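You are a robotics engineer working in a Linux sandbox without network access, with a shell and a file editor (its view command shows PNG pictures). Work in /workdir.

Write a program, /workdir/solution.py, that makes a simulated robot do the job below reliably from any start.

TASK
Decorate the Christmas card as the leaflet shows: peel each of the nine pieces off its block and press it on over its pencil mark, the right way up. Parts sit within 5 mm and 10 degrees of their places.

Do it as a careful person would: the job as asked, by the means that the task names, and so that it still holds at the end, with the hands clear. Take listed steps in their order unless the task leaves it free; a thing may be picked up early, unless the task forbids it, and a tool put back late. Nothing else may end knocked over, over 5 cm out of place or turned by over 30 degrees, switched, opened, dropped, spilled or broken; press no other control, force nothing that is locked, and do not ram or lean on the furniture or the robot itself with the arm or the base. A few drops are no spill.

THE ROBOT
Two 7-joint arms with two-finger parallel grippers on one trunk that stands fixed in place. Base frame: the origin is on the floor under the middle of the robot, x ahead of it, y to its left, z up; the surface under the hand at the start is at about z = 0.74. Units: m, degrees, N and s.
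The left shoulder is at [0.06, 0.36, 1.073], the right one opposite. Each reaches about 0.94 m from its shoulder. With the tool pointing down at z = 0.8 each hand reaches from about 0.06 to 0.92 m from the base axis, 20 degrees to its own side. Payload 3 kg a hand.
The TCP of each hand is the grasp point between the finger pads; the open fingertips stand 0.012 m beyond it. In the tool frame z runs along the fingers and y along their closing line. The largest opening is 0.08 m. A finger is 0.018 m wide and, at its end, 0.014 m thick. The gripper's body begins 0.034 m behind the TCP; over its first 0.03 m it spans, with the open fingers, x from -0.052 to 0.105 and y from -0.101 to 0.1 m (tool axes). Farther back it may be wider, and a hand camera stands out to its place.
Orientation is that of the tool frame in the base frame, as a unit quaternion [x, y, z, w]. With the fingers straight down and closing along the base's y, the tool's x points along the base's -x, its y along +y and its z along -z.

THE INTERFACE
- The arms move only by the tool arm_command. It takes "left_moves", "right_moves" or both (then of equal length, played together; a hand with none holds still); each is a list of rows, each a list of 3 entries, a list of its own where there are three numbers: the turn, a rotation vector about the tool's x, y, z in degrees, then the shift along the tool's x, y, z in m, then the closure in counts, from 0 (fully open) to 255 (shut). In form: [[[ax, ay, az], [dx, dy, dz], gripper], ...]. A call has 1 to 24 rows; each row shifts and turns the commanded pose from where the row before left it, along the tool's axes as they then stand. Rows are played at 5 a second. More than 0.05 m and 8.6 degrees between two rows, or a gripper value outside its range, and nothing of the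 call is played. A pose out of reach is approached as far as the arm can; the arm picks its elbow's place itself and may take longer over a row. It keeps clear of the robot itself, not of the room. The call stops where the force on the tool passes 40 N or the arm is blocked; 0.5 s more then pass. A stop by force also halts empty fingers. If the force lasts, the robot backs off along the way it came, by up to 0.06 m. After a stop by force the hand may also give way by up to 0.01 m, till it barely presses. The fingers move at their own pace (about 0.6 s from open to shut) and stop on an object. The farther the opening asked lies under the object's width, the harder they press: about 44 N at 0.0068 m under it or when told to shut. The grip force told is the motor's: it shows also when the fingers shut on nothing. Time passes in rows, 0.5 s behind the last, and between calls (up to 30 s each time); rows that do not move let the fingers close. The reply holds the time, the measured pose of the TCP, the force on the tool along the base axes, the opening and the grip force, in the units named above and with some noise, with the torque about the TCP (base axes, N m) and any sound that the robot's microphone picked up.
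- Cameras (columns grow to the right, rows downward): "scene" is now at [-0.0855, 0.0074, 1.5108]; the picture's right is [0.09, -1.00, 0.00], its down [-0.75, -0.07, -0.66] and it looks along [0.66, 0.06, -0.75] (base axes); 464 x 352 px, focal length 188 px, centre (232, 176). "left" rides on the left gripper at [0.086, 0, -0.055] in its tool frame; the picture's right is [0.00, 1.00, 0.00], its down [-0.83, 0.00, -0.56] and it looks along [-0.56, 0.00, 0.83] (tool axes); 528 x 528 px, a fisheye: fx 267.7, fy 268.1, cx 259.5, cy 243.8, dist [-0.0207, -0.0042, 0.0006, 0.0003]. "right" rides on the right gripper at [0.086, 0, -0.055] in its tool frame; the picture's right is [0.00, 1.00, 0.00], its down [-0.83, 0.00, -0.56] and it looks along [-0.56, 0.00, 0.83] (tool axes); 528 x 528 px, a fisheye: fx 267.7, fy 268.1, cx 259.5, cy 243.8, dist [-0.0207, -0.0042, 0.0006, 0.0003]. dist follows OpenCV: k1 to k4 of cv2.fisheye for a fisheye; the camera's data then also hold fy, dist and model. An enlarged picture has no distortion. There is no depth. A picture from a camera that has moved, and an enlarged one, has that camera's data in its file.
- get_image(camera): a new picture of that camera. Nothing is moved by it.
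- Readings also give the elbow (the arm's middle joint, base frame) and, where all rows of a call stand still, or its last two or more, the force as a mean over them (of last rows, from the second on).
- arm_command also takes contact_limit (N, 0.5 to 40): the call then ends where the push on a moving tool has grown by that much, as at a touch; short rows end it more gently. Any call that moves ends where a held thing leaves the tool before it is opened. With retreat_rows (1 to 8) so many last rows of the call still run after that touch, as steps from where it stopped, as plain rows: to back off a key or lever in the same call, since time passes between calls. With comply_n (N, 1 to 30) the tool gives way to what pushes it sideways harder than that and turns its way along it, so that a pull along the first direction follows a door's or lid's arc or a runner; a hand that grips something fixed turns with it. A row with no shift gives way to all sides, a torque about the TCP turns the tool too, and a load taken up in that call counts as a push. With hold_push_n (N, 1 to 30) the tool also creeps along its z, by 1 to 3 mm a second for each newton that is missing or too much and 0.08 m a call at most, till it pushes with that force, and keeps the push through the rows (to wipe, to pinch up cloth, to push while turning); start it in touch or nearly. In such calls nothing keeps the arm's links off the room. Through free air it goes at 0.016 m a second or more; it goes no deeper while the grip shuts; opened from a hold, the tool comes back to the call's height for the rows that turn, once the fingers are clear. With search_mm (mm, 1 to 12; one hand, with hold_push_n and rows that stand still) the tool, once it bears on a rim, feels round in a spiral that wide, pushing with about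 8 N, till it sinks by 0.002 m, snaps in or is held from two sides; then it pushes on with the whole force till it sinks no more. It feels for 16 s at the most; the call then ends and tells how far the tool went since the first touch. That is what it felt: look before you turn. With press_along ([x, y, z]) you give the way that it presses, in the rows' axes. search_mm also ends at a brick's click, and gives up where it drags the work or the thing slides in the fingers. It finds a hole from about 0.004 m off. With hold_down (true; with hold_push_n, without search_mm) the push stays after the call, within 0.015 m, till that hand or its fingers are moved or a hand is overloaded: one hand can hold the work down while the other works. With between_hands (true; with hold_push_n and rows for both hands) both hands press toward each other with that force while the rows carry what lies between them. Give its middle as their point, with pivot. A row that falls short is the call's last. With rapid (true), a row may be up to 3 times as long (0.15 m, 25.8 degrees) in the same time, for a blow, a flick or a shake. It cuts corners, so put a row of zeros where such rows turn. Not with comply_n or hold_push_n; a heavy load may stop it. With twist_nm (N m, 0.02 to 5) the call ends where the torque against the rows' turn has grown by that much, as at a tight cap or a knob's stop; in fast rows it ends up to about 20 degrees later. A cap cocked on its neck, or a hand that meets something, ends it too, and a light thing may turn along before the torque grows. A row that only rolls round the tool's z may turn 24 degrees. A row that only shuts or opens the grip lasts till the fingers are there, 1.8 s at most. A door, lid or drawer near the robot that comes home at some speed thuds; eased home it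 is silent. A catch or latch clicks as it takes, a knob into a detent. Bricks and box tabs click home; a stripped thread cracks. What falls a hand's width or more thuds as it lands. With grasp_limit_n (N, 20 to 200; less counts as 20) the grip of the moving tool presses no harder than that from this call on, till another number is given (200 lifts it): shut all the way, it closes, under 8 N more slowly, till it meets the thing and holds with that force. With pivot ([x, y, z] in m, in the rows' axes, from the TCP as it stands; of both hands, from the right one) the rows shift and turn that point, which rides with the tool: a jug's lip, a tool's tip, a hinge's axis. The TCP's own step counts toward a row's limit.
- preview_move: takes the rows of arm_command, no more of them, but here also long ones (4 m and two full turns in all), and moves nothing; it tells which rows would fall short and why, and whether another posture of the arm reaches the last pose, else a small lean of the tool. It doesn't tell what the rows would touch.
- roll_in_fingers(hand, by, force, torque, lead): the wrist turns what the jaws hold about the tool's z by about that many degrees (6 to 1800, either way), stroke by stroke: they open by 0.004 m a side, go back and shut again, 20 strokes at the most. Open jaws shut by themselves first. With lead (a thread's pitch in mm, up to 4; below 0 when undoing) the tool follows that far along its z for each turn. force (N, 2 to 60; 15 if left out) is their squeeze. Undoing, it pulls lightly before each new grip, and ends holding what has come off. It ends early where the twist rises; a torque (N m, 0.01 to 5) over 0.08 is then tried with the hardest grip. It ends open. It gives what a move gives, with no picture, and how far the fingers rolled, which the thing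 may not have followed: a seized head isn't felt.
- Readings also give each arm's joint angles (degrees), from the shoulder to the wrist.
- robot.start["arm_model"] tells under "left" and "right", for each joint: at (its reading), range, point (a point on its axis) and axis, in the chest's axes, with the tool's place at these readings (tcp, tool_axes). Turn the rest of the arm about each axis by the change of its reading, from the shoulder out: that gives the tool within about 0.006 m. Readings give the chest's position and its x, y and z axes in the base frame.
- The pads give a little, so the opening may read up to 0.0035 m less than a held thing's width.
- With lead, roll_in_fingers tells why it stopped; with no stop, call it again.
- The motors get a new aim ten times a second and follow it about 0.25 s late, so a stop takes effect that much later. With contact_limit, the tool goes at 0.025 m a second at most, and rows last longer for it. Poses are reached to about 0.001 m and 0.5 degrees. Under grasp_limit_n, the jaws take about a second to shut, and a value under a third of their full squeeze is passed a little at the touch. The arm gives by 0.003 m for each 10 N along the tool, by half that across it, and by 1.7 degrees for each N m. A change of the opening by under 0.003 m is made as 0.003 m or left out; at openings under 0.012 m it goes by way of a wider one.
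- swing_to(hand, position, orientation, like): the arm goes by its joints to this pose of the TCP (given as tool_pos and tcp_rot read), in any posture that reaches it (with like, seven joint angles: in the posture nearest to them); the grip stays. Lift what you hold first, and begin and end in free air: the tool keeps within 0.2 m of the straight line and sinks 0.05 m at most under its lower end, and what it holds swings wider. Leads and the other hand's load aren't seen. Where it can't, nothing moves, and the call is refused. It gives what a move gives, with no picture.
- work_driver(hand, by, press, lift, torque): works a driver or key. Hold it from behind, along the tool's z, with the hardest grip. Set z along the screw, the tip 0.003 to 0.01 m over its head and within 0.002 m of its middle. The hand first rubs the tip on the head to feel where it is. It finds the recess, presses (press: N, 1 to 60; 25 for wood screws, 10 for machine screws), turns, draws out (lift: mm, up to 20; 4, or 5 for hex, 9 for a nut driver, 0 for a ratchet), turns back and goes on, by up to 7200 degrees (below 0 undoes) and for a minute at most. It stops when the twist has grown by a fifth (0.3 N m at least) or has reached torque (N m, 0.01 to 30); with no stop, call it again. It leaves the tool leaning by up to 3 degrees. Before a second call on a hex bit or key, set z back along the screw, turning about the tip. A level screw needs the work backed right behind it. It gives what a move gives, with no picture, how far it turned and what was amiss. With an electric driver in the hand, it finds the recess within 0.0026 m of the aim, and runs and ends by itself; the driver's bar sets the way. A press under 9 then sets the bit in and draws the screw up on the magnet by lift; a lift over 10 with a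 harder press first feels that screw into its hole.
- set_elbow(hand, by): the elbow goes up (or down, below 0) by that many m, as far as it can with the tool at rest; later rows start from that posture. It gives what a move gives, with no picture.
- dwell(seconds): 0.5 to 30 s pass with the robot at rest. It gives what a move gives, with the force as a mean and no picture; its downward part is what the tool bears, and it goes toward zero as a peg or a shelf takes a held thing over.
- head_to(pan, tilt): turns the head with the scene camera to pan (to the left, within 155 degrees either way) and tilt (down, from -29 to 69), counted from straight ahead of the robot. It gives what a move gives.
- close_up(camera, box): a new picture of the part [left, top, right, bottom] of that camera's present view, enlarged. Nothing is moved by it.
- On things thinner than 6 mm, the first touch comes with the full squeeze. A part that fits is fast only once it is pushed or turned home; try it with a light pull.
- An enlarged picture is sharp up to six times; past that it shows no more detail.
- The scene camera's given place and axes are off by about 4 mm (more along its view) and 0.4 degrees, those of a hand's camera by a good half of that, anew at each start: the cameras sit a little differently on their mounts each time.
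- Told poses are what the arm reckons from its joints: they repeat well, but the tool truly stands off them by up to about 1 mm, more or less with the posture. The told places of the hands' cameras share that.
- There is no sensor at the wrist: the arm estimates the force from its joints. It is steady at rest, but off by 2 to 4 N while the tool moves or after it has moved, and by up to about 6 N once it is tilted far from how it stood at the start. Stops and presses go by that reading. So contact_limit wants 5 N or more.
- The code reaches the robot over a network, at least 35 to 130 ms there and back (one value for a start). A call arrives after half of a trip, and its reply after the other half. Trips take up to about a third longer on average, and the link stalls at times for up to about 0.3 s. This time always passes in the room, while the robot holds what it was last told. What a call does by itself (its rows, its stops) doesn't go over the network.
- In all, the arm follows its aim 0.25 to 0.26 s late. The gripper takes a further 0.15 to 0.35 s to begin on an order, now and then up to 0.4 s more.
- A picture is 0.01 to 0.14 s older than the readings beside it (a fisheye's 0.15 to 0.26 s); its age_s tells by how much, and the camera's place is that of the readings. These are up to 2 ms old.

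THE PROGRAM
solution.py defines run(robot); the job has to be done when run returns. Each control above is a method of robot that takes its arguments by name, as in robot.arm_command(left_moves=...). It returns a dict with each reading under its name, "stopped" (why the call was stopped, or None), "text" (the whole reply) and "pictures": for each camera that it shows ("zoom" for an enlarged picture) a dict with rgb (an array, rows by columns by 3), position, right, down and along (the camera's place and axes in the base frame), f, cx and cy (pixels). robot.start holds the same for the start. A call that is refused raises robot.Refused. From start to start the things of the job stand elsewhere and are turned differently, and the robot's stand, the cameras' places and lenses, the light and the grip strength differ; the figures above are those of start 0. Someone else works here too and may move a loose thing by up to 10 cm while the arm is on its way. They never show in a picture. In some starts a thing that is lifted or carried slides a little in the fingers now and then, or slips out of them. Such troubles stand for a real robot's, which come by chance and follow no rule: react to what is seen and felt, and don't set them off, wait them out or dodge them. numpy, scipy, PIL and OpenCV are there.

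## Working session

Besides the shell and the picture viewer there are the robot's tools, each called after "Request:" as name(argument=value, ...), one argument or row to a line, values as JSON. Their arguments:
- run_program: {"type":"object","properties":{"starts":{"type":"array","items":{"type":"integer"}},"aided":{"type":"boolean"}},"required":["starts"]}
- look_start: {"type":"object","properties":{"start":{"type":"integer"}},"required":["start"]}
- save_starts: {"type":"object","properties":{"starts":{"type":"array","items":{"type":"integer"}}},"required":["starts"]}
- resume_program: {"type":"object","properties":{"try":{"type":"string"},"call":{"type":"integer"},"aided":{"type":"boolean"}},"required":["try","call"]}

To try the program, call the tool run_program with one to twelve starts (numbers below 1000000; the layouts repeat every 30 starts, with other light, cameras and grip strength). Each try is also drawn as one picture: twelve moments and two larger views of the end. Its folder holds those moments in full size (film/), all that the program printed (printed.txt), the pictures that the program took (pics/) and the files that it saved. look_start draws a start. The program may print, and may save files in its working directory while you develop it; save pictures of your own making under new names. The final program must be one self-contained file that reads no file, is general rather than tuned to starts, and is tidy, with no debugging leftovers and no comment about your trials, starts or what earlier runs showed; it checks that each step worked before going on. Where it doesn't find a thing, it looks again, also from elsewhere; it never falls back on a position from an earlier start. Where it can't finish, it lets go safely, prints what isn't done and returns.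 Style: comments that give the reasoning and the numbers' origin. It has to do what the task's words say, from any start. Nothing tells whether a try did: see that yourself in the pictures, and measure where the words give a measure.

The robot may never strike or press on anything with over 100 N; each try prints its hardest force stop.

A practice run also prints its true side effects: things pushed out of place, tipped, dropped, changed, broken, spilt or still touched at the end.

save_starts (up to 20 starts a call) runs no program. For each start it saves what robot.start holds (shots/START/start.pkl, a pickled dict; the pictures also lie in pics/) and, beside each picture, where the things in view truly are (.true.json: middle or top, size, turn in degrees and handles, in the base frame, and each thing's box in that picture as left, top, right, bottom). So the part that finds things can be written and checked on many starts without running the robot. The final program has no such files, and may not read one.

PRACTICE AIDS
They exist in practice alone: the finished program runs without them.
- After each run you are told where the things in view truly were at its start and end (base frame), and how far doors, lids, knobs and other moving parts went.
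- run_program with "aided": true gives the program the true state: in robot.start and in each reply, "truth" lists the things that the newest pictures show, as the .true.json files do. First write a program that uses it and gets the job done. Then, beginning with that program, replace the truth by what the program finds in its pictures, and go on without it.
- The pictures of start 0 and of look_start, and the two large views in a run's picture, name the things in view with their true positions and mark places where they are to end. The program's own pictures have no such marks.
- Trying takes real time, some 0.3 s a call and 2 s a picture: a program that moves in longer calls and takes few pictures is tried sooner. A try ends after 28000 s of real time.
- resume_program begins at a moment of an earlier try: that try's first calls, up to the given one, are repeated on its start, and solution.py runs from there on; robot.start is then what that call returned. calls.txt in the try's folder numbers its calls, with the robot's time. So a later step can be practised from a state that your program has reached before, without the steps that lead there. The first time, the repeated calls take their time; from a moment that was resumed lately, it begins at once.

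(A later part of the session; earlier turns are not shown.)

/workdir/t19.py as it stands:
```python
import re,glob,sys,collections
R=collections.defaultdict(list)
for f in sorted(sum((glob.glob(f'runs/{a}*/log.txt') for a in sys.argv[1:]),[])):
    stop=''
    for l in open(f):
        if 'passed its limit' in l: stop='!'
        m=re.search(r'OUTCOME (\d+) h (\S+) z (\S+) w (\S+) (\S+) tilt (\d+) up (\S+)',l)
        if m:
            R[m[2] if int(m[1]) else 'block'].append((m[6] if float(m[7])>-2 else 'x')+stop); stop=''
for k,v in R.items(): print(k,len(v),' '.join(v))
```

Request:
run_program(
  starts=[21,22,23,24],
  aided=true,
)

```text
start 21: the program ran to its end; ended at 386 s after 301 calls; force stops 0; side effects: xc jewel is still touched; picture: runs/046_start21/film.png
truly, at the start (base frame, m): fir twig middle [0.54, 0.225, 0.761], turned -90.0 degrees; holly garland middle [0.415, -0.175, 0.761], turned -90.0 degrees; large pine cone middle [0.57, 0.155, 0.761], turned -110.0 degrees; small pine cone middle [0.48, 0.155, 0.761], turned -65.0 degrees; greeting strip middle [0.48, -0.175, 0.761], turned -84.0 degrees; wired ribbon bow middle [0.41, 0.19, 0.764], turned -100.0 degrees; red jewel middle [0.555, -0.175, 0.762], turned -90.0 degrees; gold jewel middle [0.555, -0.13, 0.762], turned -90.0 degrees; red jewel middle [0.555, -0.22, 0.762], turned -90.0 degrees; card blank middle [0.51, 0.01, 0.76], turned -90.0 degrees; teal project board middle [0.5, 0.01, 0.751], turned -90.0 degrees; leaflet middle [0.781, 0.024, 0.873], turned -97.0 degrees
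truly, at the end (base frame, m): fir twig middle [0.541, 0.225, 0.761], turned -90.0 degrees; holly garland middle [0.418, -0.175, 0.761], turned -90.0 degrees; large pine cone middle [0.572, 0.155, 0.761], turned -110.0 degrees; small pine cone middle [0.482, 0.155, 0.761], turned -65.0 degrees; greeting strip middle [0.483, -0.175, 0.761], turned -84.0 degrees; wired ribbon bow middle [0.411, 0.19, 0.764], turned -100.0 degrees; red jewel middle [0.52, -0.284, 0.866], turned -91.0 degrees; gold jewel middle [0.513, -0.068, 0.762], turned -75.0 degrees; red jewel middle [0.569, -0.069, 0.762], turned -75.0 degrees; card blank middle [0.512, 0.01, 0.76], turned -90.0 degrees; teal project board middle [0.502, 0.01, 0.751], turned -90.0 degrees; leaflet middle [0.781, 0.024, 0.873], turned -97.0 degrees; folded red t-shirt middle [0.495, 0.706, 0.771], turned -89.0 degrees; folded red t-shirt middle [0.505, 0.71, 0.75], turned -91.0 degrees
Not done: fir twig, holly garland, large pine cone, small pine cone, greeting strip, ribbon bow, red jewel, gold jewel, red jewel

start 22: the program ran to its end; ended at 490 s after 366 calls; force stops 0; side effects: none; picture: runs/046_start22/film.png
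truly, at the start (base frame, m): fir twig middle [0.49, 0.225, 0.761], turned -90.0 degrees; holly garland middle [0.365, -0.175, 0.761], turned -90.0 degrees; large pine cone middle [0.52, 0.155, 0.761], turned -110.0 degrees; small pine cone middle [0.43, 0.155, 0.761], turned -65.0 degrees; greeting strip middle [0.43, -0.175, 0.761], turned -84.0 degrees; wired ribbon bow middle [0.36, 0.19, 0.764], turned -100.0 degrees; red jewel middle [0.505, -0.175, 0.762], turned -90.0 degrees; gold jewel middle [0.505, -0.13, 0.762], turned -90.0 degrees; red jewel middle [0.505, -0.22, 0.762], turned -90.0 degrees; leaflet middle [0.739, 0.048, 0.873], turned -89.0 degrees; card blank middle [0.46, 0.01, 0.76], turned -90.0 degrees; teal project board middle [0.45, 0.01, 0.751], turned -90.0 degrees
truly, at the end (base frame, m): fir twig middle [0.49, 0.225, 0.761], turned -90.0 degrees; holly garland middle [0.364, -0.175, 0.761], turned -90.0 degrees; large pine cone middle [0.519, 0.155, 0.761], turned -110.0 degrees; small pine cone middle [0.429, 0.155, 0.761], turned -65.0 degrees; greeting strip middle [0.429, -0.175, 0.761], turned -84.0 degrees; wired ribbon bow middle [0.359, 0.19, 0.764], turned -100.0 degrees; red jewel middle [0.405, -0.07, 0.762], turned -80.0 degrees; gold jewel middle [0.46, -0.07, 0.762], turned -75.0 degrees; red jewel middle [0.517, -0.069, 0.762], turned -80.0 degrees; card blank middle [0.459, 0.01, 0.76], turned -90.0 degrees; teal project board middle [0.449, 0.01, 0.751], turned -90.0 degrees; leaflet middle [0.739, 0.048, 0.873], turned -89.0 degrees; folded red t-shirt middle [0.445, 0.705, 0.771], turned -89.0 degrees; folded red t-shirt middle [0.455, 0.71, 0.75], turned -91.0 degrees
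Not done: fir twig, holly garland, large pine cone, small pine cone, greeting strip, ribbon bow, red jewel, gold jewel, red jewel

start 23: the program ran to its end; ended at 368 s after 284 calls; force stops 1, the hardest at 40 N; side effects: xc jewel is still touched; picture: runs/046_start23/film.png
truly, at the start (base frame, m): fir twig middle [0.59, 0.175, 0.761], turned -90.0 degrees; holly garland middle [0.465, -0.225, 0.761], turned -90.0 degrees; large pine cone middle [0.62, 0.105, 0.761], turned -110.0 degrees; small pine cone middle [0.53, 0.105, 0.761], turned -65.0 degrees; greeting strip middle [0.53, -0.225, 0.761], turned -84.0 degrees; wired ribbon bow middle [0.46, 0.14, 0.764], turned -100.0 degrees; red jewel middle [0.605, -0.225, 0.762], turned -90.0 degrees; gold jewel middle [0.605, -0.18, 0.762], turned -90.0 degrees; red jewel middle [0.605, -0.27, 0.762], turned -90.0 degrees; card blank middle [0.56, -0.04, 0.76], turned -90.0 degrees; leaflet middle [0.83, -0.023, 0.873], turned -97.0 degrees; teal project board middle [0.55, -0.04, 0.751], turned -90.0 degrees
truly, at the end (base frame, m): fir twig middle [0.592, 0.175, 0.761], turned -90.0 degrees; holly garland middle [0.469, -0.225, 0.761], turned -90.0 degrees; large pine cone middle [0.622, 0.105, 0.761], turned -110.0 degrees; small pine cone middle [0.532, 0.105, 0.761], turned -65.0 degrees; greeting strip middle [0.534, -0.225, 0.761], turned -84.0 degrees; wired ribbon bow middle [0.462, 0.14, 0.764], turned -100.0 degrees; red jewel middle [0.562, -0.342, 0.865], turned -90.0 degrees; gold jewel middle [0.563, -0.12, 0.762], turned -75.0 degrees; red jewel middle [0.62, -0.12, 0.762], turned -75.0 degrees; card blank middle [0.563, -0.04, 0.76], turned -90.0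 degrees; teal project board middle [0.553, -0.04, 0.751], turned -90.0 degrees; leaflet middle [0.83, -0.023, 0.873], turned -97.0 degrees; folded red t-shirt middle [0.545, 0.656, 0.771], turned -89.0 degrees; folded red t-shirt middle [0.555, 0.66, 0.75], turned -91.0 degrees
Not done: fir twig, holly garland, large pine cone, small pine cone, greeting strip, ribbon bow, red jewel, gold jewel, red jewel

start 24: the program ran to its end; ended at 488 s after 366 calls; force stops 0; side effects: none; picture: runs/046_start24/film.png
truly, at the start (base frame, m): fir twig middle [0.49, 0.275, 0.761], turned -90.0 degrees; holly garland middle [0.365, -0.125, 0.761], turned -90.0 degrees; large pine cone middle [0.52, 0.205, 0.761], turned -110.0 degrees; small pine cone middle [0.43, 0.205, 0.761], turned -65.0 degrees; greeting strip middle [0.43, -0.125, 0.761], turned -84.0 degrees; wired ribbon bow middle [0.36, 0.24, 0.764], turned -100.0 degrees; red jewel middle [0.505, -0.125, 0.762], turned -90.0 degrees; gold jewel middle [0.505, -0.08, 0.762], turned -90.0 degrees; red jewel middle [0.505, -0.17, 0.762], turned -90.0 degrees; leaflet middle [0.749, 0.111, 0.873], turned -84.0 degrees; card blank middle [0.46, 0.06, 0.76], turned -90.0 degrees; teal project board middle [0.45, 0.06, 0.751], turned -90.0 degrees
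truly, at the end (base frame, m): fir twig middle [0.488, 0.275, 0.761], turned -90.0 degrees; holly garland middle [0.362, -0.124, 0.761], turned -90.0 degrees; large pine cone middle [0.518, 0.205, 0.761], turned -110.0 degrees; small pine cone middle [0.428, 0.205, 0.761], turned -65.0 degrees; greeting strip middle [0.427, -0.125, 0.761], turned -84.0 degrees; wired ribbon bow middle [0.358, 0.241, 0.764], turned -100.0 degrees; red jewel middle [0.403, -0.02, 0.762], turned -81.0 degrees; gold jewel middle [0.458, -0.02, 0.762], turned -75.0 degrees; red jewel middle [0.514, -0.02, 0.762], turned -78.0 degrees; card blank middle [0.458, 0.06, 0.76], turned -90.0 degrees; teal project board middle [0.448, 0.06, 0.751], turned -90.0 degrees; leaflet middle [0.749, 0.111, 0.873], turned -84.0 degrees; folded red t-shirt middle [0.445, 0.755, 0.771], turned -89.0 degrees; folded red t-shirt middle [0.455, 0.76, 0.75], turned -91.0 degrees
Not done: fir twig, holly garland, large pine cone, small pine cone, greeting strip, ribbon bow, red jewel, gold jewel, red jewel
```

```bash
cd /workdir && python t19.py 046; grep -h " pre " runs/046*/log.txt | awk '{printf "%s ",$3}' | cut -c1-200
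```

```text
block 12 1 3 0 0 0 1 0 0 0 0 1 0
B 43 10 1 1 0 0 1 1 2 24 91 0 1 7 11 6 7 0 1 1 7 0 13 0 20 1 0 2 1 2 1 0 14 1 7 1 0 1 0 0 0 2 0 4
C 42 1 0 2 1 1 1 0 1 0 0 5 4 1 1 1 4 1 1 11 0 18 1 14 0 0 0 19 0 1 90 0 7 0 0 0 0 0 1 11 12 0 1
A 43 22 1 0 1 2 2 3 1 6 2 0 5 3 0 1 2 11 1 1 1 1 1 1 1! 0 1 8 36 2 0 1 1 8 0 0 1 9 3 1 0 1 9 4
0.0123 0.0118 0.0123 0.0115 0.0123 0.0123 0.0118 0.012 0.0118 0.0118 0.0118 0.0121 0.0121 0.0121 0.0118 0.0121 0.0121 0.0118 0.0118 0.0118 0.0121 0.0122 0.0118 0.0115 0.0125 0.0118 0.0122 0.0122 0.012
```

```bash
cd /workdir && ls && cat mk.sh && wc -l src/* final_v1.py && diff <(cat src_v4/*.py) <(cat src/*.py)
```

```text
body.py
body_aided1.py
chk.py
clr.py
collect.py
common.py
dat.py
dev.py
e042.txt
e043.txt
err.py
exp.py
exp_bow.py
exp_drag.py
exp_drop.py
exp_flip.py
exp_flip2.py
exp_jewel.py
exp_move.py
exp_pull.py
exp_twig.py
exp_yaw.py
final_v1.py
inhand.py
lf.py
mk.sh
outlines.pkl
pics
rep.py
rep2.py
runs
sh.sh
shots
solution.py
src
src_v2
src_v3
src_v4
start0
t1.py
t10.py
t11.py
t12.py
t13.py
t14.py
t15.py
t16.py
t17.py
t18.py
t19.py
t2.py
t3.py
t4.py
t5.py
t6.py
t7.py
t8.py
t9.py
tab.py
v
vis.py
#!/bin/bash
cd /workdir; cat src/a_head.py src/b_vision.py src/c_piece.py src/d_motion.py src/e_job.py > vis.py
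cat vis.py "$@" > solution.py
   164 src/a_head.py
   219 src/b_vision.py
   169 src/c_piece.py
    80 src/d_motion.py
   430 src/e_job.py
  1054 final_v1.py
  2116 total
894c894,895
<         if piece.round:     # it has no way up, so the hand may turn to where there is room
---
>         grip = grip - [0, 0, low_edge, 0]
>         if piece.round and self.in_the_way(piece, grip):    # it has no way up, so the hand may turn for room
896c897
<         return grip - [0, 0, low_edge, 0]
---
>         return grip
900a902,907
>     def in_the_way(self, piece, grip):
>         """How far a neighbour keeps the fingertips over their place at the mark; 0 up to a millimetre."""
>         target = compose(self.goal(piece), grip)
>         over = self.floor(under_fingers(target, piece.hand.opening), piece).max() - target[2]
>         return over if over > MM else 0
> 
930c937
<         for _ in range(3):
---
>         for just_found in (False, True, True):
938c945,946
<             if self.follow_card(picture) and distance(hand.pose, compose(self.goal(piece), grip)) < 10 * MM:
---
>             card_known = self.follow_card(picture) or just_found
>             if card_known and distance(hand.pose, compose(self.goal(piece), grip)) < 10 * MM:
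967,969c975,977
<         under = self.floor(under_fingers(target, hand.opening), piece).max()
<         if under > target[2] + MM:
<             path.height(under + 0.5 * MM, 4.5 * MM)
---
>         over = self.in_the_way(piece, grip)
>         if over:
>             path.height(target[2] + over + 0.5 * MM, 4.5 * MM)
```

```bash
cd /workdir && ./mk.sh && wc solution.py && sed -n 1,420p solution.py
```

```text
 1062  7341 56737 solution.py
"""Decorates the Christmas card: peels nine pieces off their blocks and presses them on their pencil marks.

1. Find the card, touch it with each hand for its height, and fit each hand camera's mount to three
   views of the card's border.
2. Read the pencil marks off the card. Find the pieces on the board by the marks' outlines and keep a
   top view of each, by which it is known again later: on its block, in the fingers or where it fell.
3. Take the pieces in the leaflet's order: look where a piece is, do what it needs, and look again.
   Off its mark, it is gripped by its edges, peeled off, measured against the card and set down. On its
   mark, it is pressed on with the fingertips. The same loop fetches a piece that has slipped and follows
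   a board that was moved.
4. Check the whole card and redo what is off.

A pose is (x, y, z, yaw): metres in the base frame and degrees. Yaw 0 is the right way up as the robot
sees it, so a thing's own x runs up the card and its own y to the left.
"""
from dataclasses import dataclass
from itertools import product

import cv2
import numpy as np
from scipy import ndimage, optimize
from scipy.spatial.transform import Rotation

MM = 1e-3

# The kit, measured in top views and by touch.
CARD_HALF = np.array([84.5, 59.0]) * MM     # the cream field inside the red border
BORDER = 4.5 * MM                           # the red border
PLINTH_HALF = np.array([114, 94]) * MM      # the dark plinth that the card lies on
STOP_MIDDLE, STOP_HALF = np.array([84.5, 59.5]) * MM, 10 * MM   # the white stops round the card's corners
BOARD_END = 180 * MM                        # from the card to the middle of the blocks on either side
STOP_TOP = 1 * MM                           # the stops, from the card's face
BLOCK_TOP = -2 * MM                         # the blocks' tops and the plinth, from the card's face
BOARD_TOP = -11 * MM                        # the teal board, from the card's face
MARK_INSET = 2.1 * MM                       # from the inside of a pencil line to the piece's edge
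OUTLINE_CELL = 0.25 * MM                    # a third of a pencil line's width
PATTERN_CELL = 0.5 * MM                     # a hand camera's pixel at 0.13 m

# The hand, from the robot's description.
TIP = 12 * MM                               # fingertips beyond the TCP
FINGER = np.array([18, 14.7]) * MM          # a fingertip's width, and its thickness with the pad
CAMERA = np.array([86, 0, -55]) * MM        # hand camera in the tool frame
CAMERA_TO_TOOL = np.array([[0, -0.83, -0.56], [1, 0, 0], [0, -0.56, 0.83]])
DOWN = np.diag([-1.0, 1.0, -1.0])           # fingers down, closing along y: hand yaw 0
WIDE = 80 * MM
REACH = 0.78                                # level, from the shoulder, with the fingers down at the table

# Where to look for the card first: all that both hands reach, 0.02 m over the table's 0.74.
TABLE, TABLE_HALF = np.array([0.55, 0, 0.761, 0]), (0.35, 0.45)

# How to work.
LOW, WHOLE_CARD, HIGH = 0.13, 0.165, 0.2    # camera heights for the longest piece, the card, an end of the board
CLEAR = 16 * MM             # over the card: 6 mm over the tallest piece
CARRY_STEP = 35 * MM        # a row with a piece in the fingers
GRIP = 20                   # N, the lightest grip there is
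RELEASE = 4 * MM            # the opening reads about 1.3 mm short, and 3 mm is its smallest change
PRESS_DEPTH = 5 * MM        # the arm gives about 1 mm for 2.3 N, so this is a thumb's press of 11 N
PRESS_FORCE = 7             # N that have to show for it; the reading is off by up to 4 N
GOOD_SHIFT, GOOD_TURN = 3.5 * MM, 7     # the task's 5 mm and 10 degrees, less the error of a sighting
ATTEMPTS = 12               # looks at a piece: three if all goes well, the rest to fetch it after a fall
# Correlations. A piece in plain view scores over 0.85, and anything else under 0.65.
ROUGH_MATCH, MATCH, SURE_MATCH = 0.45, 0.72, 0.85


@dataclass(frozen=True)
class Kind:
    """One sort of piece. Sizes are in mm, up the card and across it."""
    name: str
    size: tuple
    height: float
    grip_yaw: float         # 0 closes the fingers across the card, 90 along it: where the neighbours leave room
    grip_up: float = 0      # grip point, mm up from the middle
    tip_rise: float = 0.5   # fingertips, mm over the underside: low for a full hold, yet off the card
    paint: str = ""         # plain pieces are told by this colour, printed ones by their print
    mark: tuple = None      # size of the mark's outline, if it is not the piece's
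    bias: tuple = (0, 0)    # mm to the left and degrees off the mark, to make room for a finger


# The twig is held on two of its lobes. The gap between it and the small cone is 16.8 mm, and a finger
# that lets go needs 16.7 mm, so both give way a little, well inside the 5 mm and 10 degrees allowed.
TWIG = Kind("fir twig", (97, 29), 3.5, 0, grip_up=-5, bias=(1.0, 2.0))
GARLAND = Kind("holly garland", (24, 96), 3.5, 90)
LARGE_CONE = Kind("large pine cone", (54, 40), 3.5, 90)
SMALL_CONE = Kind("small pine cone", (35, 27), 3.5, 0, bias=(-1.5, 0))
STRIP = Kind("greeting strip", (16, 62), 3.5, 0)
# The bow is held high by its loops, so that the finger passes over the end of the strip.
BOW = Kind("ribbon bow", (28, 40), 10, 0, grip_up=3, tip_rise=5, paint="red", mark=(16, 30))
# A jewel is a dome: the fingers ride up on it unless they meet its very rim.
RED_JEWEL = Kind("red jewel", (12, 12), 6, 90, tip_rise=0, paint="red")
GOLD_JEWEL = Kind("gold jewel", (12, 12), 6, 90, tip_rise=0, paint="gold")
# The leaflet's order; its jewels run red, gold, red from the top of the card. The large cone goes on
# before the small one because a finger needs the small one's place.
LEAFLET = (TWIG, GARLAND, LARGE_CONE, SMALL_CONE, STRIP, BOW, RED_JEWEL, GOLD_JEWEL, RED_JEWEL)
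# The bow's mark is only its glue pad. This is the left half of its outline from above, in mm.
BOW_HALF = ((11.5, 0), (10, 4), (14, 20), (1, 20), (3, 5), (-8.5, 15.5), (-14, 8), (1, 0))
BOW_LOOPS_HALF = ((11, 0), (11, 20), (1, 20), (1, 0))       # the part of it that stands high enough to grip


# ---------------------------------------------------------------- plane geometry

def turn(yaw):
    c, s = np.cos(np.radians(yaw)), np.sin(np.radians(yaw))
    return np.array([[c, -s, 0], [s, c, 0], [0, 0, 1]])


def wrap(angle, period=360):
    return (angle + period / 2) % period - period / 2


def to_base(pose, local):
    """Base-frame places of points given as (x, y) in the frame of a pose."""
    return np.asarray(local) @ turn(pose[3])[:, :2].T + pose[:3]


def to_local(pose, points):
    return (np.asarray(points)[..., :2] - pose[:2]) @ turn(pose[3])[:2, :2]


def compose(pose, inner):
    """The base-frame pose of `inner`, which is given in the frame of `pose`."""
    return np.append(to_base(pose, inner[:2]) + [0, 0, inner[2]], pose[3] + inner[3])


def relative(pose, other):
    """The pose `other` in the frame of `pose`."""
    return np.array([*to_local(pose, other), other[2] - pose[2], wrap(other[3] - pose[3])])


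def at_height(pose, z):
    return np.array([pose[0], pose[1], z, pose[3]])


def distance(a, b):
    return float(np.hypot(*(np.asarray(a)[:2] - np.asarray(b)[:2])))


def grid(half, cell):
    """(x, y) of the cells of a centred map; its rows run along x, its columns along y."""
    nx, ny = np.ceil(np.broadcast_to(half, 2) / cell).astype(int)
    return np.stack(np.meshgrid(np.arange(-nx, nx + 1), np.arange(-ny, ny + 1), indexing="ij"), -1) * cell


def sample(values, cell, local):
    """A centred map's values at the given (x, y); zero outside it."""
    index = np.moveaxis(np.asarray(local) / cell + (np.array(values.shape) - 1) / 2, -1, 0)
    return ndimage.map_coordinates(values.astype(np.float32), index, order=1)


def grown(mask, cell, by):
    """The mask grown by a distance, or shrunk by a negative one."""
    if by < 0:
        return ndimage.distance_transform_edt(mask) * cell > -by
    return ndimage.distance_transform_edt(~mask) * cell <= by


def regions(mask, cell, smallest, largest):
    """The mask's connected regions within these areas, their holes filled."""
    labels, _ = ndimage.label(mask)
    for number, box in enumerate(ndimage.find_objects(labels), 1):
        part = ndimage.binary_fill_holes(labels[box] == number)
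        if smallest < part.sum() * cell ** 2 < largest:
            region = np.zeros_like(mask)
            region[box] = part
            yield region


# ---------------------------------------------------------------- pictures

class Picture:
    """A picture with its camera; `mount` corrects the told camera pose and `white` the colour cast."""

    def __init__(self, data, opening=None, mount=np.zeros(6), white=np.ones(3)):
        self.data, self.opening = data, opening
        self.rgb = np.asarray(data["rgb"], np.float32) / np.float32(white)
        self.origin, self.axes = self.mounted(mount)

    def mounted(self, mount):
        axes = np.column_stack([self.data[key] for key in ("right", "down", "along")])
        return self.data["position"] + axes @ mount[:3], axes @ Rotation.from_rotvec(mount[3:]).as_matrix()

    def colours(self, points):
        """Colours at an (n, m) array of base-frame points, and which of them the camera can see."""
        rays = (points - self.origin) @ self.axes
        radius = np.hypot(rays[..., 0], rays[..., 1]) + 1e-12
        angle = np.arctan2(radius, rays[..., 2])
        seen = angle < np.radians(59)               # the fisheye's image circle ends at 62 degrees
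        angle = np.minimum(angle, 1.2)
        if self.data.get("model") == "fisheye":
            spread = angle * (1 + sum(k * angle ** (2 * i + 2) for i, k in enumerate(self.data["dist"])))
        else:
            spread = np.tan(angle)
        u = self.data["cx"] + self.data["f"] * spread * rays[..., 0] / radius
        v = self.data["cy"] + self.data.get("fy", self.data["f"]) * spread * rays[..., 1] / radius
        seen &= (u > 1) & (v > 1) & (u < self.rgb.shape[1] - 2) & (v < self.rgb.shape[0] - 2)
        if self.opening is not None:
            # Where each ray crosses the fingers' front face tells whether a finger or the palm hides it.
            tool = rays @ CAMERA_TO_TOOL.T
            crossing = CAMERA + tool * ((CAMERA[0] - FINGER[0] / 2) / np.maximum(-tool[..., :1], 1e-6))
            aside, depth = np.abs(crossing[..., 1]) - self.opening / 2, crossing[..., 2]
            finger = (depth < TIP + 3 * MM) & (aside > -MM) & (aside < 18 * MM + 0.8 * np.maximum(-depth, 0))
            seen &= ~((tool[..., 0] < 0) & (finger | (depth < -20 * MM)))
        rgb = cv2.remap(self.rgb, u.astype(np.float32), v.astype(np.float32), cv2.INTER_LINEAR)
        return rgb, seen

    def at_height(self, pose, z):
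        """A pose moved along its line of sight to a known height: a picture tells direction best."""
        ray = pose[:3] - self.origin
        return np.append(self.origin + ray * (z - self.origin[2]) / ray[2], pose[3])

    def top_view(self, pose, half, cell):
        """The level plane through the pose as a centred map in the pose's frame."""
        return self.colours(to_base(pose, grid(half, cell)))


def log_ratio(rgb, a, b):
    """Log ratio of two channels: shade does not change it. The offset calms the grain in the dark."""
    return np.log((rgb[..., a] + 6) / (rgb[..., b] + 6))


def ramp(values, low, high):
    return np.clip((values - low) / (high - low), 0, 1)


def painted(rgb, paint):
    """0 to 1 for how red or gold a colour is. With the card as white, log(r/g) is about 1 on red paint
    and under 0.4 on the wood, and log(g/b) over 1 on gold and under 0.5 on the wood and the blocks."""
    redness = log_ratio(rgb, 0, 1)
    if paint == "red":
        return ramp(redness, 0.35, 0.75)
    return ramp(log_ratio(rgb, 1, 2), 0.45, 0.85) * ramp(redness, -0.05, 0.1)


def print_detail(rgb, seen, cell):
    """The 1 to 5 mm detail of the log brightness, which the hand's soft shadows leave alone."""
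    def blur(size):
        return (cv2.GaussianBlur(brightness * weight, (0, 0), size / cell)
                / (cv2.GaussianBlur(weight, (0, 0), size / cell) + 1e-6))
    brightness, weight = np.log(rgb.mean(-1) + 8), seen.astype(np.float32)
    return (blur(0.6 * MM) - blur(2.5 * MM)) * weight


def search(values, pattern, weight, pattern_cell, cell, yaws, allowed=None):
    """Best place of a pattern in a centred map by normalised correlation: its pose there, and its score."""
    values = values.astype(np.float32)
    reach = np.linalg.norm(grid(np.array(weight.shape) // 2, 1)[weight > 0], axis=-1).max() * pattern_cell
    cells, best = grid(reach, cell), (None, -1.0)
    places = grid(np.array(values.shape) // 2, 1) * cell
    for yaw in yaws:
        local = cells @ turn(yaw)[:2, :2]
        mask, turned = sample(weight, pattern_cell, local), sample(pattern, pattern_cell, local)
        turned = turned - np.average(turned, weights=mask)
        overlap, total, squares = (cv2.filter2D(image, -1, kernel.astype(np.float32), borderType=cv2.BORDER_CONSTANT)
                                   for image, kernel in ((values, turned * mask), (values, mask), (values ** 2, mask)))
        energy = np.sum(mask * turned ** 2)
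        # The floor keeps the grain of a blank surface from scoring like the real thing.
        score = overlap / np.sqrt(np.maximum(squares - total ** 2 / mask.sum(), 0.1 * energy) * energy)
        if allowed is not None:
            score = np.where(allowed, score, -1)
        index = np.unravel_index(np.argmax(score), score.shape)
        if score[index] > best[1]:
            best = np.array([*places[index], 0, yaw]), float(score[index])
    return best


# ---------------------------------------------------------------- the card

def spot_card(picture, around, half):
    """Rough pose and score of the most card-like thing near a pose: a bright field on a dark plinth."""
    cell = 3 * MM
    rgb, seen = picture.top_view(around, half, cell)
    if not seen.any():
        return around, 0.0
    brightness = np.log(rgb[..., 1] + 8)
    brightness = (brightness - np.median(brightness[seen])) * seen
    field = np.all(np.abs(grid(PLINTH_HALF, cell)) < CARD_HALF, axis=-1).astype(float)
    pose, score = search(brightness, field, np.ones_like(field), cell, cell, np.arange(-88, 90, 4.0))
    return compose(around, pose), score


def border_points(picture, card, reach):
    """Where the cream field meets the red border, looked for within `reach` of where the pose puts it.

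    Gives the points, the outward normals of their sides in the card's frame, and the normals of all the
    places where a point should have been found.
    """
    step = 0.25 * MM
    offsets = np.arange(-reach - 3 * MM, reach + 3 * MM, step)
    normals = np.repeat([[1, 0], [-1, 0], [0, 1], [0, -1]], 40, axis=0)
    along = np.tile(np.linspace(-0.94, 0.94, 40), 4)[:, None]
    feet = (normals + along * normals[:, ::-1]) * CARD_HALF
    rgb, seen = picture.colours(to_base(card, feet[:, None] + offsets[:, None] * normals[:, None]))
    fall = -ndimage.gaussian_filter1d(rgb[..., 1], 0.6 * MM / step, axis=1, order=1)
    redness = ndimage.uniform_filter1d(log_ratio(rgb, 0, 1), 6, axis=1)
    lag = int(2 * MM / step)    # the middle of the 4.5 mm border
    clear = ndimage.minimum_filter1d(seen, 2 * lag + 1, axis=1) & (np.abs(offsets) < reach)
    fall *= clear & (np.roll(redness, -lag, axis=1) - np.roll(redness, lag, axis=1) > 0.25)
    peak = np.argmax(fall, axis=1)
    expected, found = clear[:, len(offsets) // 2], fall.max(axis=1) > 0
    points = to_base(card, feet + offsets[peak][:, None] * normals)
    return points[found], normals[found], normals[expected]


def border_misses(card, points, normals):
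    return np.sum(to_local(card, points) * normals - CARD_HALF * np.abs(normals), axis=1)


def fit_card(picture, guess, free_height=False):
    """The card's pose from its border, from a guess good to 10 mm; None if it is not there."""
    card = np.array(guess, float)
    free = [0, 1, 2, 3] if free_height else [0, 1, 3]
    for reach in (12 * MM, 6 * MM, 3 * MM):
        points, normals, expected = border_points(picture, card, reach)
        if len(points) < 15:
            return None
        rays = points - picture.origin
        # Far stretches count for little: they are seen at a slant, and a piece's edge may stand before them.
        lengths = np.linalg.norm(rays, axis=1)
        trust = (lengths.min() / lengths) ** 3

        def misses(values):
            card[free] = values
            on_plane = picture.origin + rays * ((card[2] - picture.origin[2]) / rays[:, 2:])
            return trust * border_misses(card, on_plane, normals)
        fit = optimize.least_squares(misses, card[free], x_scale=np.array([MM, MM, MM, 1])[free],
                                     loss="soft_l1", f_scale=0.3 * MM)
        good = np.abs(misses(fit.x)) < 1.5 * MM
    # Both directions have to be pinned by a fair share of the border that is in view.
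    pinned = np.abs(normals[good]).sum(axis=0)
    return card if np.all(pinned >= np.maximum(4, 0.25 * np.abs(expected).sum(axis=0))) else None


def fit_mount(views, card_z):
    """The camera's error on its mount from (picture, rough card pose) pairs taken at several hand yaws.

    Gives the error (shift and turn in the camera's axes), the card's pose and the rms miss of the fit.
    """
    sightings = []
    for picture, card in views:
        points, normals, _ = border_points(picture, card, 2 * MM)
        sightings.append((picture, (points - picture.origin) @ picture.axes, normals))
    spread = np.array([2.5 * MM] * 3 + [np.radians(0.25)] * 3)     # as the robot's description gives it

    def misses(values):
        card, result = np.insert(values[6:], 2, card_z), []
        for picture, rays, normals in sightings:
            origin, axes = picture.mounted(values[:6])
            rays = rays @ axes.T
            result.append(border_misses(card, origin + rays * ((card_z - origin[2]) / rays[:, 2:]), normals))
        return np.concatenate(result + [values[:6] / spread * MM])
    start = np.concatenate([np.zeros(6), np.delete(views[0][1], 2)])
    fit = optimize.least_squares(misses, start, x_scale=[*spread, MM, MM, 1], loss="soft_l1", f_scale=0.5 * MM)
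    return fit.x[:6], np.insert(fit.x[6:], 2, card_z), float(np.sqrt(np.mean(fit.fun ** 2)))


def read_marks(pictures, card):
    """For each step of the leaflet: its mark's middle on the card and the outline of its piece as a
    centred map of OUTLINE_CELL. None unless all nine are found."""
    cell = OUTLINE_CELL
    lines, weights = 0, 1e-9
    for picture in pictures:
        rgb, seen = picture.top_view(card, CARD_HALF, cell)
        # The card's green print hardly shows in the green channel. Near views count for more.
        line = cv2.morphologyEx(np.log(rgb[..., 1] + 8), cv2.MORPH_BLACKHAT, np.ones((15, 15)))
        weight = seen / np.linalg.norm(to_base(card, grid(CARD_HALF, cell)) - picture.origin, axis=-1) ** 6
        lines, weights = lines + line * weight, weights + weight
    lines = lines / weights
    for share in (0.4, 0.3, 0.5, 0.2):      # of a pencil line's depth; the lines cover about 4 % of the card
        outlines = []
        for inside in regions(lines < share * np.percentile(lines, 98), cell, 30 * MM ** 2, 3000 * MM ** 2):
            outline = grown(inside, cell, MARK_INSET)
            cells = grid(CARD_HALF, cell)[outline]
            middle, size = (cells.max(axis=0) + cells.min(axis=0)) / 2, np.ptp(cells, axis=0)
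            outlines.append((middle, size, sample(outline, cell, grid(size / 2 + 5 * MM, cell) + middle) > 0.5))
        outlines.sort(key=lambda found: -found[0][0])
        marks = []
        for kind in LEAFLET:
            fits = [np.abs(size / MM - (kind.mark or kind.size)).max() < 4 for _, size, _ in outlines]
            if any(fits):
                middle, _, outline = outlines.pop(fits.index(True))
                marks.append((middle, outline))
        if len(marks) == len(LEAFLET):
            return marks
    return None


# ---------------------------------------------------------------- the pieces

def off_teal(rgb, seen, cell):
    """0 on the teal board and 1 on anything warmer, with the dark green inside a pale rim closed."""
    warmth = cv2.GaussianBlur(log_ratio(rgb, 0, 2), (0, 0), 0.8)
    teal = seen & (log_ratio(rgb, 0, 1) < -0.15) & (warmth < -0.15)
    if teal.sum() < 100:
        return np.ones(seen.shape)
    values = np.where(seen, ramp(warmth / np.median(warmth[teal]), 0.7, 0.2), 1)
    for region in regions(values > 0.5, cell, 50 * MM ** 2, 3000 * MM ** 2):
        values[ndimage.binary_erosion(region, iterations=round(MM / cell))] = 1
    return values


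def inside(outline, pose, points):
    return sample(outline, OUTLINE_CELL, to_local(pose, points)) > 0.5


def points_of(outline, every=1):
    return (grid(np.array(outline.shape) // 2, 1) * OUTLINE_CELL)[::every, ::every][outline[::every, ::every]]


def mirrored_outline(half):
    """A centred map of the symmetric shape whose left half has these corners, in mm."""
    corners = np.vstack([half, np.array(half[::-1]) * [1, -1]]) * MM / OUTLINE_CELL
    outline = np.zeros(grid(25 * MM, OUTLINE_CELL).shape[:2], np.uint8)
    return cv2.fillPoly(outline, [np.round(corners[:, ::-1] + len(outline) // 2).astype(np.int32)], 1) > 0


def rim_of(outline):
    """Points on the outline's convex hull: a finger is too wide for its notches."""
    hull = cv2.convexHull(cv2.findNonZero(outline.astype(np.uint8)))
    return points_of(cv2.polylines(np.zeros(outline.shape, np.uint8), [hull], True, 1) > 0)
```

```bash
cd /workdir && sed -n 420,760p solution.py
```

```text
def best_of(matches):
    return max(matches, key=lambda match: match[1])


class Piece:
    """One step of the leaflet: what the piece looks like, where it is and where it belongs.

    A piece's pose is that of the middle of its underside. `mark`, `block` and `place` are such poses in
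    the card's frame, so that they follow when the board is moved.
    """

    def __init__(self, kind, middle, outline):
        self.kind, self.mark = kind, np.array([*middle, 0, 0])
        self.block = self.place = self.hand = None
        self.pressed = self.learnt = False
        self.slope = np.zeros(2)    # of its underside, along its own x and y
        self.tried = []             # where the hand has reached for it, in the card's frame
        self.pad = outline          # the sticky part, which it stands on and which its block is cut to
        # An overlap of a millimetre or two decides whether it rests on a neighbour, so several are tried.
        self.soles = [points_of(grown(outline, OUTLINE_CELL, by * MM), 4) for by in (-1, 1, -3.5)]
        self.outline = mirrored_outline(BOW_HALF) if kind is BOW else outline
        self.rim = rim_of(mirrored_outline(BOW_LOOPS_HALF) if kind is BOW else outline)
        self.round = kind.size[0] == kind.size[1]
        # A print lies on the top face. A raised piece is measured by its near edges, at its foot.
        self.face = 0.5 * MM if kind.paint else kind.height * MM
        # Until a print is learnt, the pattern is the silhouette with a margin round it. That cannot tell
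        # a strip from one turned half round, but the kit lays its pieces out more or less upright.
        self.cells = grid(np.array(kind.size) / 2 * MM + 4 * MM, PATTERN_CELL)
        self.silhouette = sample(self.outline, OUTLINE_CELL, self.cells) > 0.5
        self.pattern = cv2.GaussianBlur(self.silhouette.astype(np.float32), (0, 0), 0.7 * MM / PATTERN_CELL)
        self.weight = grown(self.silhouette, PATTERN_CELL, 3 * MM)
        self.look = self.paint_look if kind.paint else off_teal
        self.ways = (0, 180) if kind is BOW else (0,)

    def learn(self, picture, pose):
        """Keeps the print as seen at this pose, clear of the edge, where the background would mix in."""
        rgb, seen = picture.colours(to_base(pose + [0, 0, self.face, 0], self.cells))
        self.pattern = print_detail(rgb, seen, PATTERN_CELL)
        self.weight = grown(self.silhouette, PATTERN_CELL, -1.5 * MM) & seen
        self.look, self.ways, self.learnt = print_detail, (0, 180), True

    def paint_look(self, rgb, seen, cell):
        return cv2.GaussianBlur(painted(rgb, self.kind.paint).astype(np.float32), (0, 0), 0.5 * MM / cell) * seen

    def usual_yaw(self):
        return self.hand.handy(self.kind.grip_yaw)

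    def holds(self):
        """Ways to take the piece: the hand's pose in its frame, the two points that the pads meet, the width
        between them, and a price for an unusual grip and for edges that would turn it or wedge it out."""
        for extra, aside in product(range(-180, 180, 15), (0, 4, -4, 8, -8, 14, -14, 22, -22)):
            grip = compose(np.array([self.kind.grip_up * MM, 0, 0, self.kind.grip_yaw + extra]), [aside * MM, 0, 0, 0])
            rim = to_local(grip, self.rim)
            under, inner = (rim[np.abs(rim[:, 0]) < FINGER[0] / 2 - margin] for margin in (0, 2 * MM))
            if len(inner) == 0:
                continue
            left, right = (under[side * under[:, 1] > np.max(side * under[:, 1]) - 0.5 * MM] for side in (1, -1))
            width = np.ptp(under[:, 1])
            skew = max(0, left[:, 0].min() - right[:, 0].max(), right[:, 0].min() - left[:, 0].max()) / width
            wedge = (width - np.ptp(inner[:, 1])) / (4 * MM)
            unusual = abs(wrap(extra, 180)) / 180 + abs(aside) / 16
            price = 0.5 + unusual + 10 * (max(0, skew - 0.1) + max(0, wedge - 0.2)) if unusual else 0
            contacts = np.array([[left[:, 0].mean(), under[:, 1].max()], [right[:, 0].mean(), under[:, 1].min()]])
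            yield compose(grip, [0, contacts[:, 1].mean(), 0, 0]), to_base(grip, contacts)[:, :2], width, price

    def in_place(self):
        off = relative(self.mark, self.place)
        return np.linalg.norm(off[:3]) < GOOD_SHIFT and (self.round or abs(off[3]) < GOOD_TURN)

    def done(self):
        return self.pressed and self.place is not None and self.in_place()

    def telling(self, picture, pose):
        """The pattern's cells that count from this camera: not what a raised piece's body may cover
        behind its foot, nor its top, where the light glints."""
        if not self.kind.paint:
            return self.weight
        lean = to_local(pose, picture.origin) * self.kind.height * MM / (pose[2] - picture.origin[2])
        body = np.any([sample(self.silhouette, PATTERN_CELL, self.cells - share * lean) > 0.5
                       for share in (0.25, 0.5, 0.75, 1)], axis=0)
        top = sample(grown(self.silhouette, PATTERN_CELL, -2.5 * MM), PATTERN_CELL, self.cells - 0.9 * lean) > 0.5
        return self.weight & (self.silhouette | ~body) & ~top

    def find(self, picture, around, reach, swing, avoid=()):
        """The piece's pose within `reach` and `swing` degrees of a pose, and the score of the match.

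        `avoid` lists (piece, pose) of the other pieces, which a mere colour or shape could be taken for.
        """
        cell, radius = MM, np.linalg.norm(self.rim, axis=1).max()
        half = reach + radius + 6 * MM
        places = grid(half, cell)
        allowed = np.linalg.norm(places, axis=-1) <= reach
        for other, pose in () if self.learnt else avoid:
            allowed &= ~inside(other.outline, pose, to_base(around, places))
        # Steps of yaw that move the piece's ends by 2.5 mm, about the grain of a print.
        steps = 0 if self.round else int(np.ceil(np.radians(swing) * radius / (2.5 * MM)))
        values = self.look(*picture.top_view(around + [0, 0, self.face, 0], half, cell), cell)
        pose, _ = search(values, self.pattern, self.telling(picture, around), PATTERN_CELL, cell,
                         np.linspace(-swing, swing, 2 * steps + 1) if steps else [0], allowed)
        return (around, 0.0) if pose is None else self.refine(picture, compose(around, pose))

    def refine(self, picture, pose):
        """Fits the pose closely. A print's perspective also gives its height and lets it be tilted."""
        plane = pose + [0, 0, self.face, 0]
        rgb, seen = picture.top_view(plane, self.cells[-1, -1] + 10 * MM, PATTERN_CELL)
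        values = self.look(rgb, seen, PATTERN_CELL)
        used = self.telling(picture, pose) & (sample(seen, PATTERN_CELL, self.cells) > 0.5)
        if used.sum() < 0.25 * self.weight.sum():
            return pose, 0.0
        points = np.column_stack([self.cells[used], np.zeros(used.sum())])
        eye = np.append(to_local(plane, picture.origin), picture.origin[2] - plane[2])

        def normalised(v):
            return (v - v.mean()) / (np.linalg.norm(v - v.mean()) + 1e-9)
        wanted = normalised(self.pattern[used])
        free = [0, 1] if self.round else [0, 1, 2, 3, 4, 5] if self.learnt else [0, 1, 5]
        change = np.zeros(6)    # shift in mm and turn in degrees

        def misses(guess):
            change[free] = guess
            rays = Rotation.from_rotvec(change[3:], degrees=True).apply(points) + change[:3] * MM - eye
            on_plane = (eye - rays * (eye[2] / rays[:, 2:]))[:, :2]
            # A weak pull toward level and the expected height settles what the picture leaves open.
            return np.append(normalised(sample(values, PATTERN_CELL, on_plane)) - wanted,
                             change[2:5] * [0.02, 0.005, 0.005])

        def slopes(guess):
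            here = misses(guess)
            return np.column_stack([(misses(guess + nudge) - here) / 0.05 for nudge in 0.05 * np.eye(len(free))])
        fit = optimize.least_squares(misses, np.zeros(len(free)), slopes, xtol=1e-3, ftol=1e-3, max_nfev=20)
        score = 1 - np.sum(misses(fit.x)[:-3] ** 2) / 2
        return compose(pose, np.append(change[:3] * MM, change[5])), float(score)


# ---------------------------------------------------------------- the hands

class Trouble(Exception):
    """The job cannot go on."""


class Missed(Exception):
    """A step did not work; look again and retry."""


class Hand:
    """One arm. Its pose is the measured one of the point between the fingertips."""

    def __init__(self, robot, name):
        self.robot, self.name = robot, name
        self.side = 1 if name == "left" else -1
        self.outward = -90 * self.side      # the yaw that puts the camera on the hand's own side
        self.mid_yaw = -40 * self.side      # 90 degrees more meet the wrist's end, or turn the camera to the leaflet
        self.shoulder = np.array([0.06, 0.36 * self.side])
        self.tip, self.mount, self.white = TIP, np.zeros(6), np.ones(3)
        self.closure = 0
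        self.read(robot.start)

    def read(self, reply):
        self.rotation = Rotation.from_quat(reply[self.name + "_tcp_rot"]).as_matrix()
        ahead = -self.rotation[:, 0]
        yaw = self.mid_yaw + wrap(np.degrees(np.arctan2(ahead[1], ahead[0])) - self.mid_yaw)
        self.pose = np.append(reply[self.name + "_tool_pos"], yaw) - [0, 0, self.tip, 0]
        self.opening, self.push = reply[self.name + "_grip_width"], reply[self.name + "_force"][2]
        # Squeezing, yet kept open: the narrowest piece is 12 mm wide.
        self.holding = reply[self.name + "_finger_force"] > GRIP / 2 and self.opening > 6 * MM

    def handy(self, yaw):
        """Of the two yaws with the same closing line, the one nearer the middle of the wrist's range."""
        return self.mid_yaw + wrap(yaw - self.mid_yaw, 180)

    def picture(self):
        data = self.robot.get_image(camera=self.name)["pictures"][self.name]
        return Picture(data, self.opening, self.mount, self.white)


def under_fingers(pose, opening):
    """Points under and between the fingertips, with 1 mm to spare at their sides."""
    return to_base(pose, grid([FINGER[0] / 2 + MM, opening / 2 + FINGER[1]], MM))


class Path:
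    """Rows for one hand. They start from the measured pose, so that no error adds up from call to call."""

    def __init__(self, hand):
        self.hand, self.rows = hand, []
        self.pose, self.rotation, self.closure = hand.pose, hand.rotation, hand.closure

    def to(self, pose, step=45 * MM, opening=None):
        """A straight line, in rows under the limits of 0.05 m and 8.6 degrees; it also takes out any lean."""
        if opening is not None:
            self.closure = int(round(255 * np.clip(1 - opening / WIDE, 0, 1)))
        lean = Rotation.from_matrix(DOWN @ turn(-self.pose[3]) @ self.rotation).as_rotvec(degrees=True)
        start, change = self.pose, pose - self.pose
        count = int(np.ceil(max(1, np.linalg.norm(change[:3]) / step, np.linalg.norm([change[3], *lean]) / 8.3)))
        for share in np.arange(1, count + 1) / count:
            goal = start + share * change
            rotation = turn(goal[3]) @ DOWN @ Rotation.from_rotvec(lean * (1 - share), degrees=True).as_matrix()
            self.rows.append([Rotation.from_matrix(self.rotation.T @ rotation).as_rotvec(degrees=True).tolist(),
                              (self.rotation.T @ (goal - self.pose)[:3]).tolist(), self.closure])
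            self.pose, self.rotation = goal, rotation
        return self

    def height(self, z, step=45 * MM):
        return self.to(at_height(self.pose, z), step)

    def rise(self, z):
        return self.height(z) if self.pose[2] < z - 2 * MM else self

    def hold(self, rows=1, opening=None):
        for _ in range(rows):
            self.to(self.pose, opening=opening)
        return self


# ---------------------------------------------------------------- the job

class Job:
    def __init__(self, robot):
        self.robot = robot
        self.hands = [Hand(robot, "right"), Hand(robot, "left")]
        self.card, self.card_seen, self.pieces = TABLE, False, []

    # Moving and looking

    def play(self, path, **options):
        """Plays a path while the other hand makes room. False if a force or a slip stopped it."""
        paths = [path] + [self.way_to_park(hand) for hand in self.hands
                          if hand is not path.hand and distance(hand.pose, self.parking(hand)) > 30 * MM]
        count = max(len(each.rows) for each in paths)
        for each in paths:
            each.hold(count - len(each.rows))
        for first in range(0, count, 24):
            moves = {each.hand.name + "_moves": each.rows[first:first + 24] for each in paths}
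            reply = self.robot.arm_command(**moves, **options)
            for each in paths:
                each.hand.read(reply)
            if reply["stopped"]:
                return False
        path.hand.closure = path.closure
        return True

    def parking(self, hand):
        """Over the board's end; not close to the shoulder, where the elbow would swing out toward the wall."""
        return np.array([max(self.card[0], 0.52), self.card[1] + 0.3 * hand.side, self.card[2] + 0.1, hand.pose[3]])

    def way_to_park(self, hand):
        return Path(hand).rise(self.card[2] + CLEAR).to(self.parking(hand))

    def travel(self, hand, pose, opening):
        """Goes to a pose at or over the clear height and lets the arm settle, as a picture is 0.2 s old.
        Fingers that hold a piece stay shut; empty ones are freed of the grip limit, which slows them."""
        path = Path(hand).rise(self.card[2] + CLEAR)
        if hand.holding:
            return self.play(path.to(pose, CARRY_STEP).hold())
        return self.play(path.to(pose, opening=opening).hold(), grasp_limit_n=200)

    def look_at(self, hand, spot, height, yaw):
        """A picture from that high over a spot. The camera looks ahead, so it stands a little short of it."""
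        pose = compose(np.append(spot[:2], [self.card[2], yaw]),
                       [CAMERA[0] - 0.2 * height, 0, height + CAMERA[2] - TIP, 0])
        pose[:2] = hand.shoulder + (pose[:2] - hand.shoulder) * min(1, REACH / distance(pose, hand.shoulder))
        self.travel(hand, pose, WIDE)
        return hand.picture()

    def let_go(self, hand):
        """Lowers whatever is still held till it touches, and opens."""
        if hand.holding:
            self.play(Path(hand).height(self.card[2] + BOARD_TOP - 3 * MM, 5 * MM), contact_limit=6)
            self.play(Path(hand).hold(opening=hand.opening + RELEASE))

    # The card

    def card_guesses(self, hand):
        """Where the card may be: as last seen or as the first pictures show, then as the head sees it."""
        def spotted(pictures):
            spots = [spot_card(Picture(data), at_height(TABLE, self.card[2]), TABLE_HALF) for data in pictures]
            return [pose for pose, score in sorted(spots, key=lambda spot: -spot[1]) if score > ROUGH_MATCH]
        yield from [self.card] if self.card_seen else spotted(self.robot.start["pictures"].values())
        for pan in (0, 30, -30):
            self.play(self.way_to_park(hand))
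            self.robot.head_to(pan=pan, tilt=50)
            yield from spotted([self.robot.get_image(camera="scene")["pictures"]["scene"]])

    def find_card(self, hand):
        """Finds the card afresh and gives the picture of it. Its height is kept from the first time."""
        for guess in self.card_guesses(hand):
            picture = self.look_at(hand, guess, HIGH, 0)
            card = fit_card(picture, spot_card(picture, guess, 0.22)[0], free_height=not self.pieces)
            if card is not None:
                self.card, self.card_seen = at_height(card, self.card[2] if self.card_seen else card[2]), True
                return picture
        raise Trouble("the card is nowhere to be seen")

    def follow_card(self, picture):
        """Takes the card's pose from a picture near it. False if it is not about where it was."""
        card = fit_card(picture, self.card)
        if card is not None:
            self.card = card
        return card is not None

    def feel_card(self, hand):
        """Sets the hand's height scale by touching the bare card, till two touches agree."""
        self.travel(hand, np.append(self.card[:3] + [0, 0, CLEAR], 0), 30 * MM)
        touches = []
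        while len(touches) < 2 or abs(touches[-1] - touches[-2]) > 0.5 * MM:
            if len(touches) == 5 or self.play(Path(hand).height(self.card[2] - 15 * MM, 2 * MM), contact_limit=6):
                raise Trouble(f"the {hand.name} hand does not feel the card")
            touches.append(hand.pose[2])
            self.play(Path(hand).height(hand.pose[2] + 3 * MM))
        error = np.mean(touches[-2:]) - self.card[2]
        hand.tip, hand.pose = hand.tip + error, hand.pose - [0, 0, error, 0]

    def calibrate(self, hand):
        """Fits the hand's height, its camera's mount and its white to the card; gives the pictures used."""
        for _ in range(3):
            pictures = [self.find_card(hand)]
            self.feel_card(hand)
            pictures += [self.look_at(hand, self.card, LOW, hand.outward / 2),
                         self.look_at(hand, self.card, WHOLE_CARD, hand.outward)]
            views = [(picture, fit_card(picture, self.card, free_height=True)) for picture in pictures]
            if any(card is None for _, card in views):
                continue
            mount, card, miss = fit_mount(views, self.card[2])
            if miss < 0.5 * MM:     # pictures of a card at rest fit to 0.2 mm
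                rgb, seen = Picture(pictures[-1].data, WIDE, mount).top_view(card, CARD_HALF, MM)
                white = np.median(rgb[seen], axis=0)
                self.card, hand.mount, hand.white = card, mount, white / white.mean()
                return [Picture(picture.data, WIDE, hand.mount, hand.white) for picture in pictures]
        raise Trouble(f"the {hand.name} camera's pictures of the card do not agree")

    # Finding the pieces

    def others(self, piece):
        return [(other, compose(self.card, other.place)) for other in self.pieces
                if other is not piece and other.place is not None]

    def floor(self, points, piece):
        """The height of whatever is under these points, this piece apart."""
        local = np.abs(to_local(self.card, points))
        on_card = np.all(local < CARD_HALF + BORDER, axis=-1)
```

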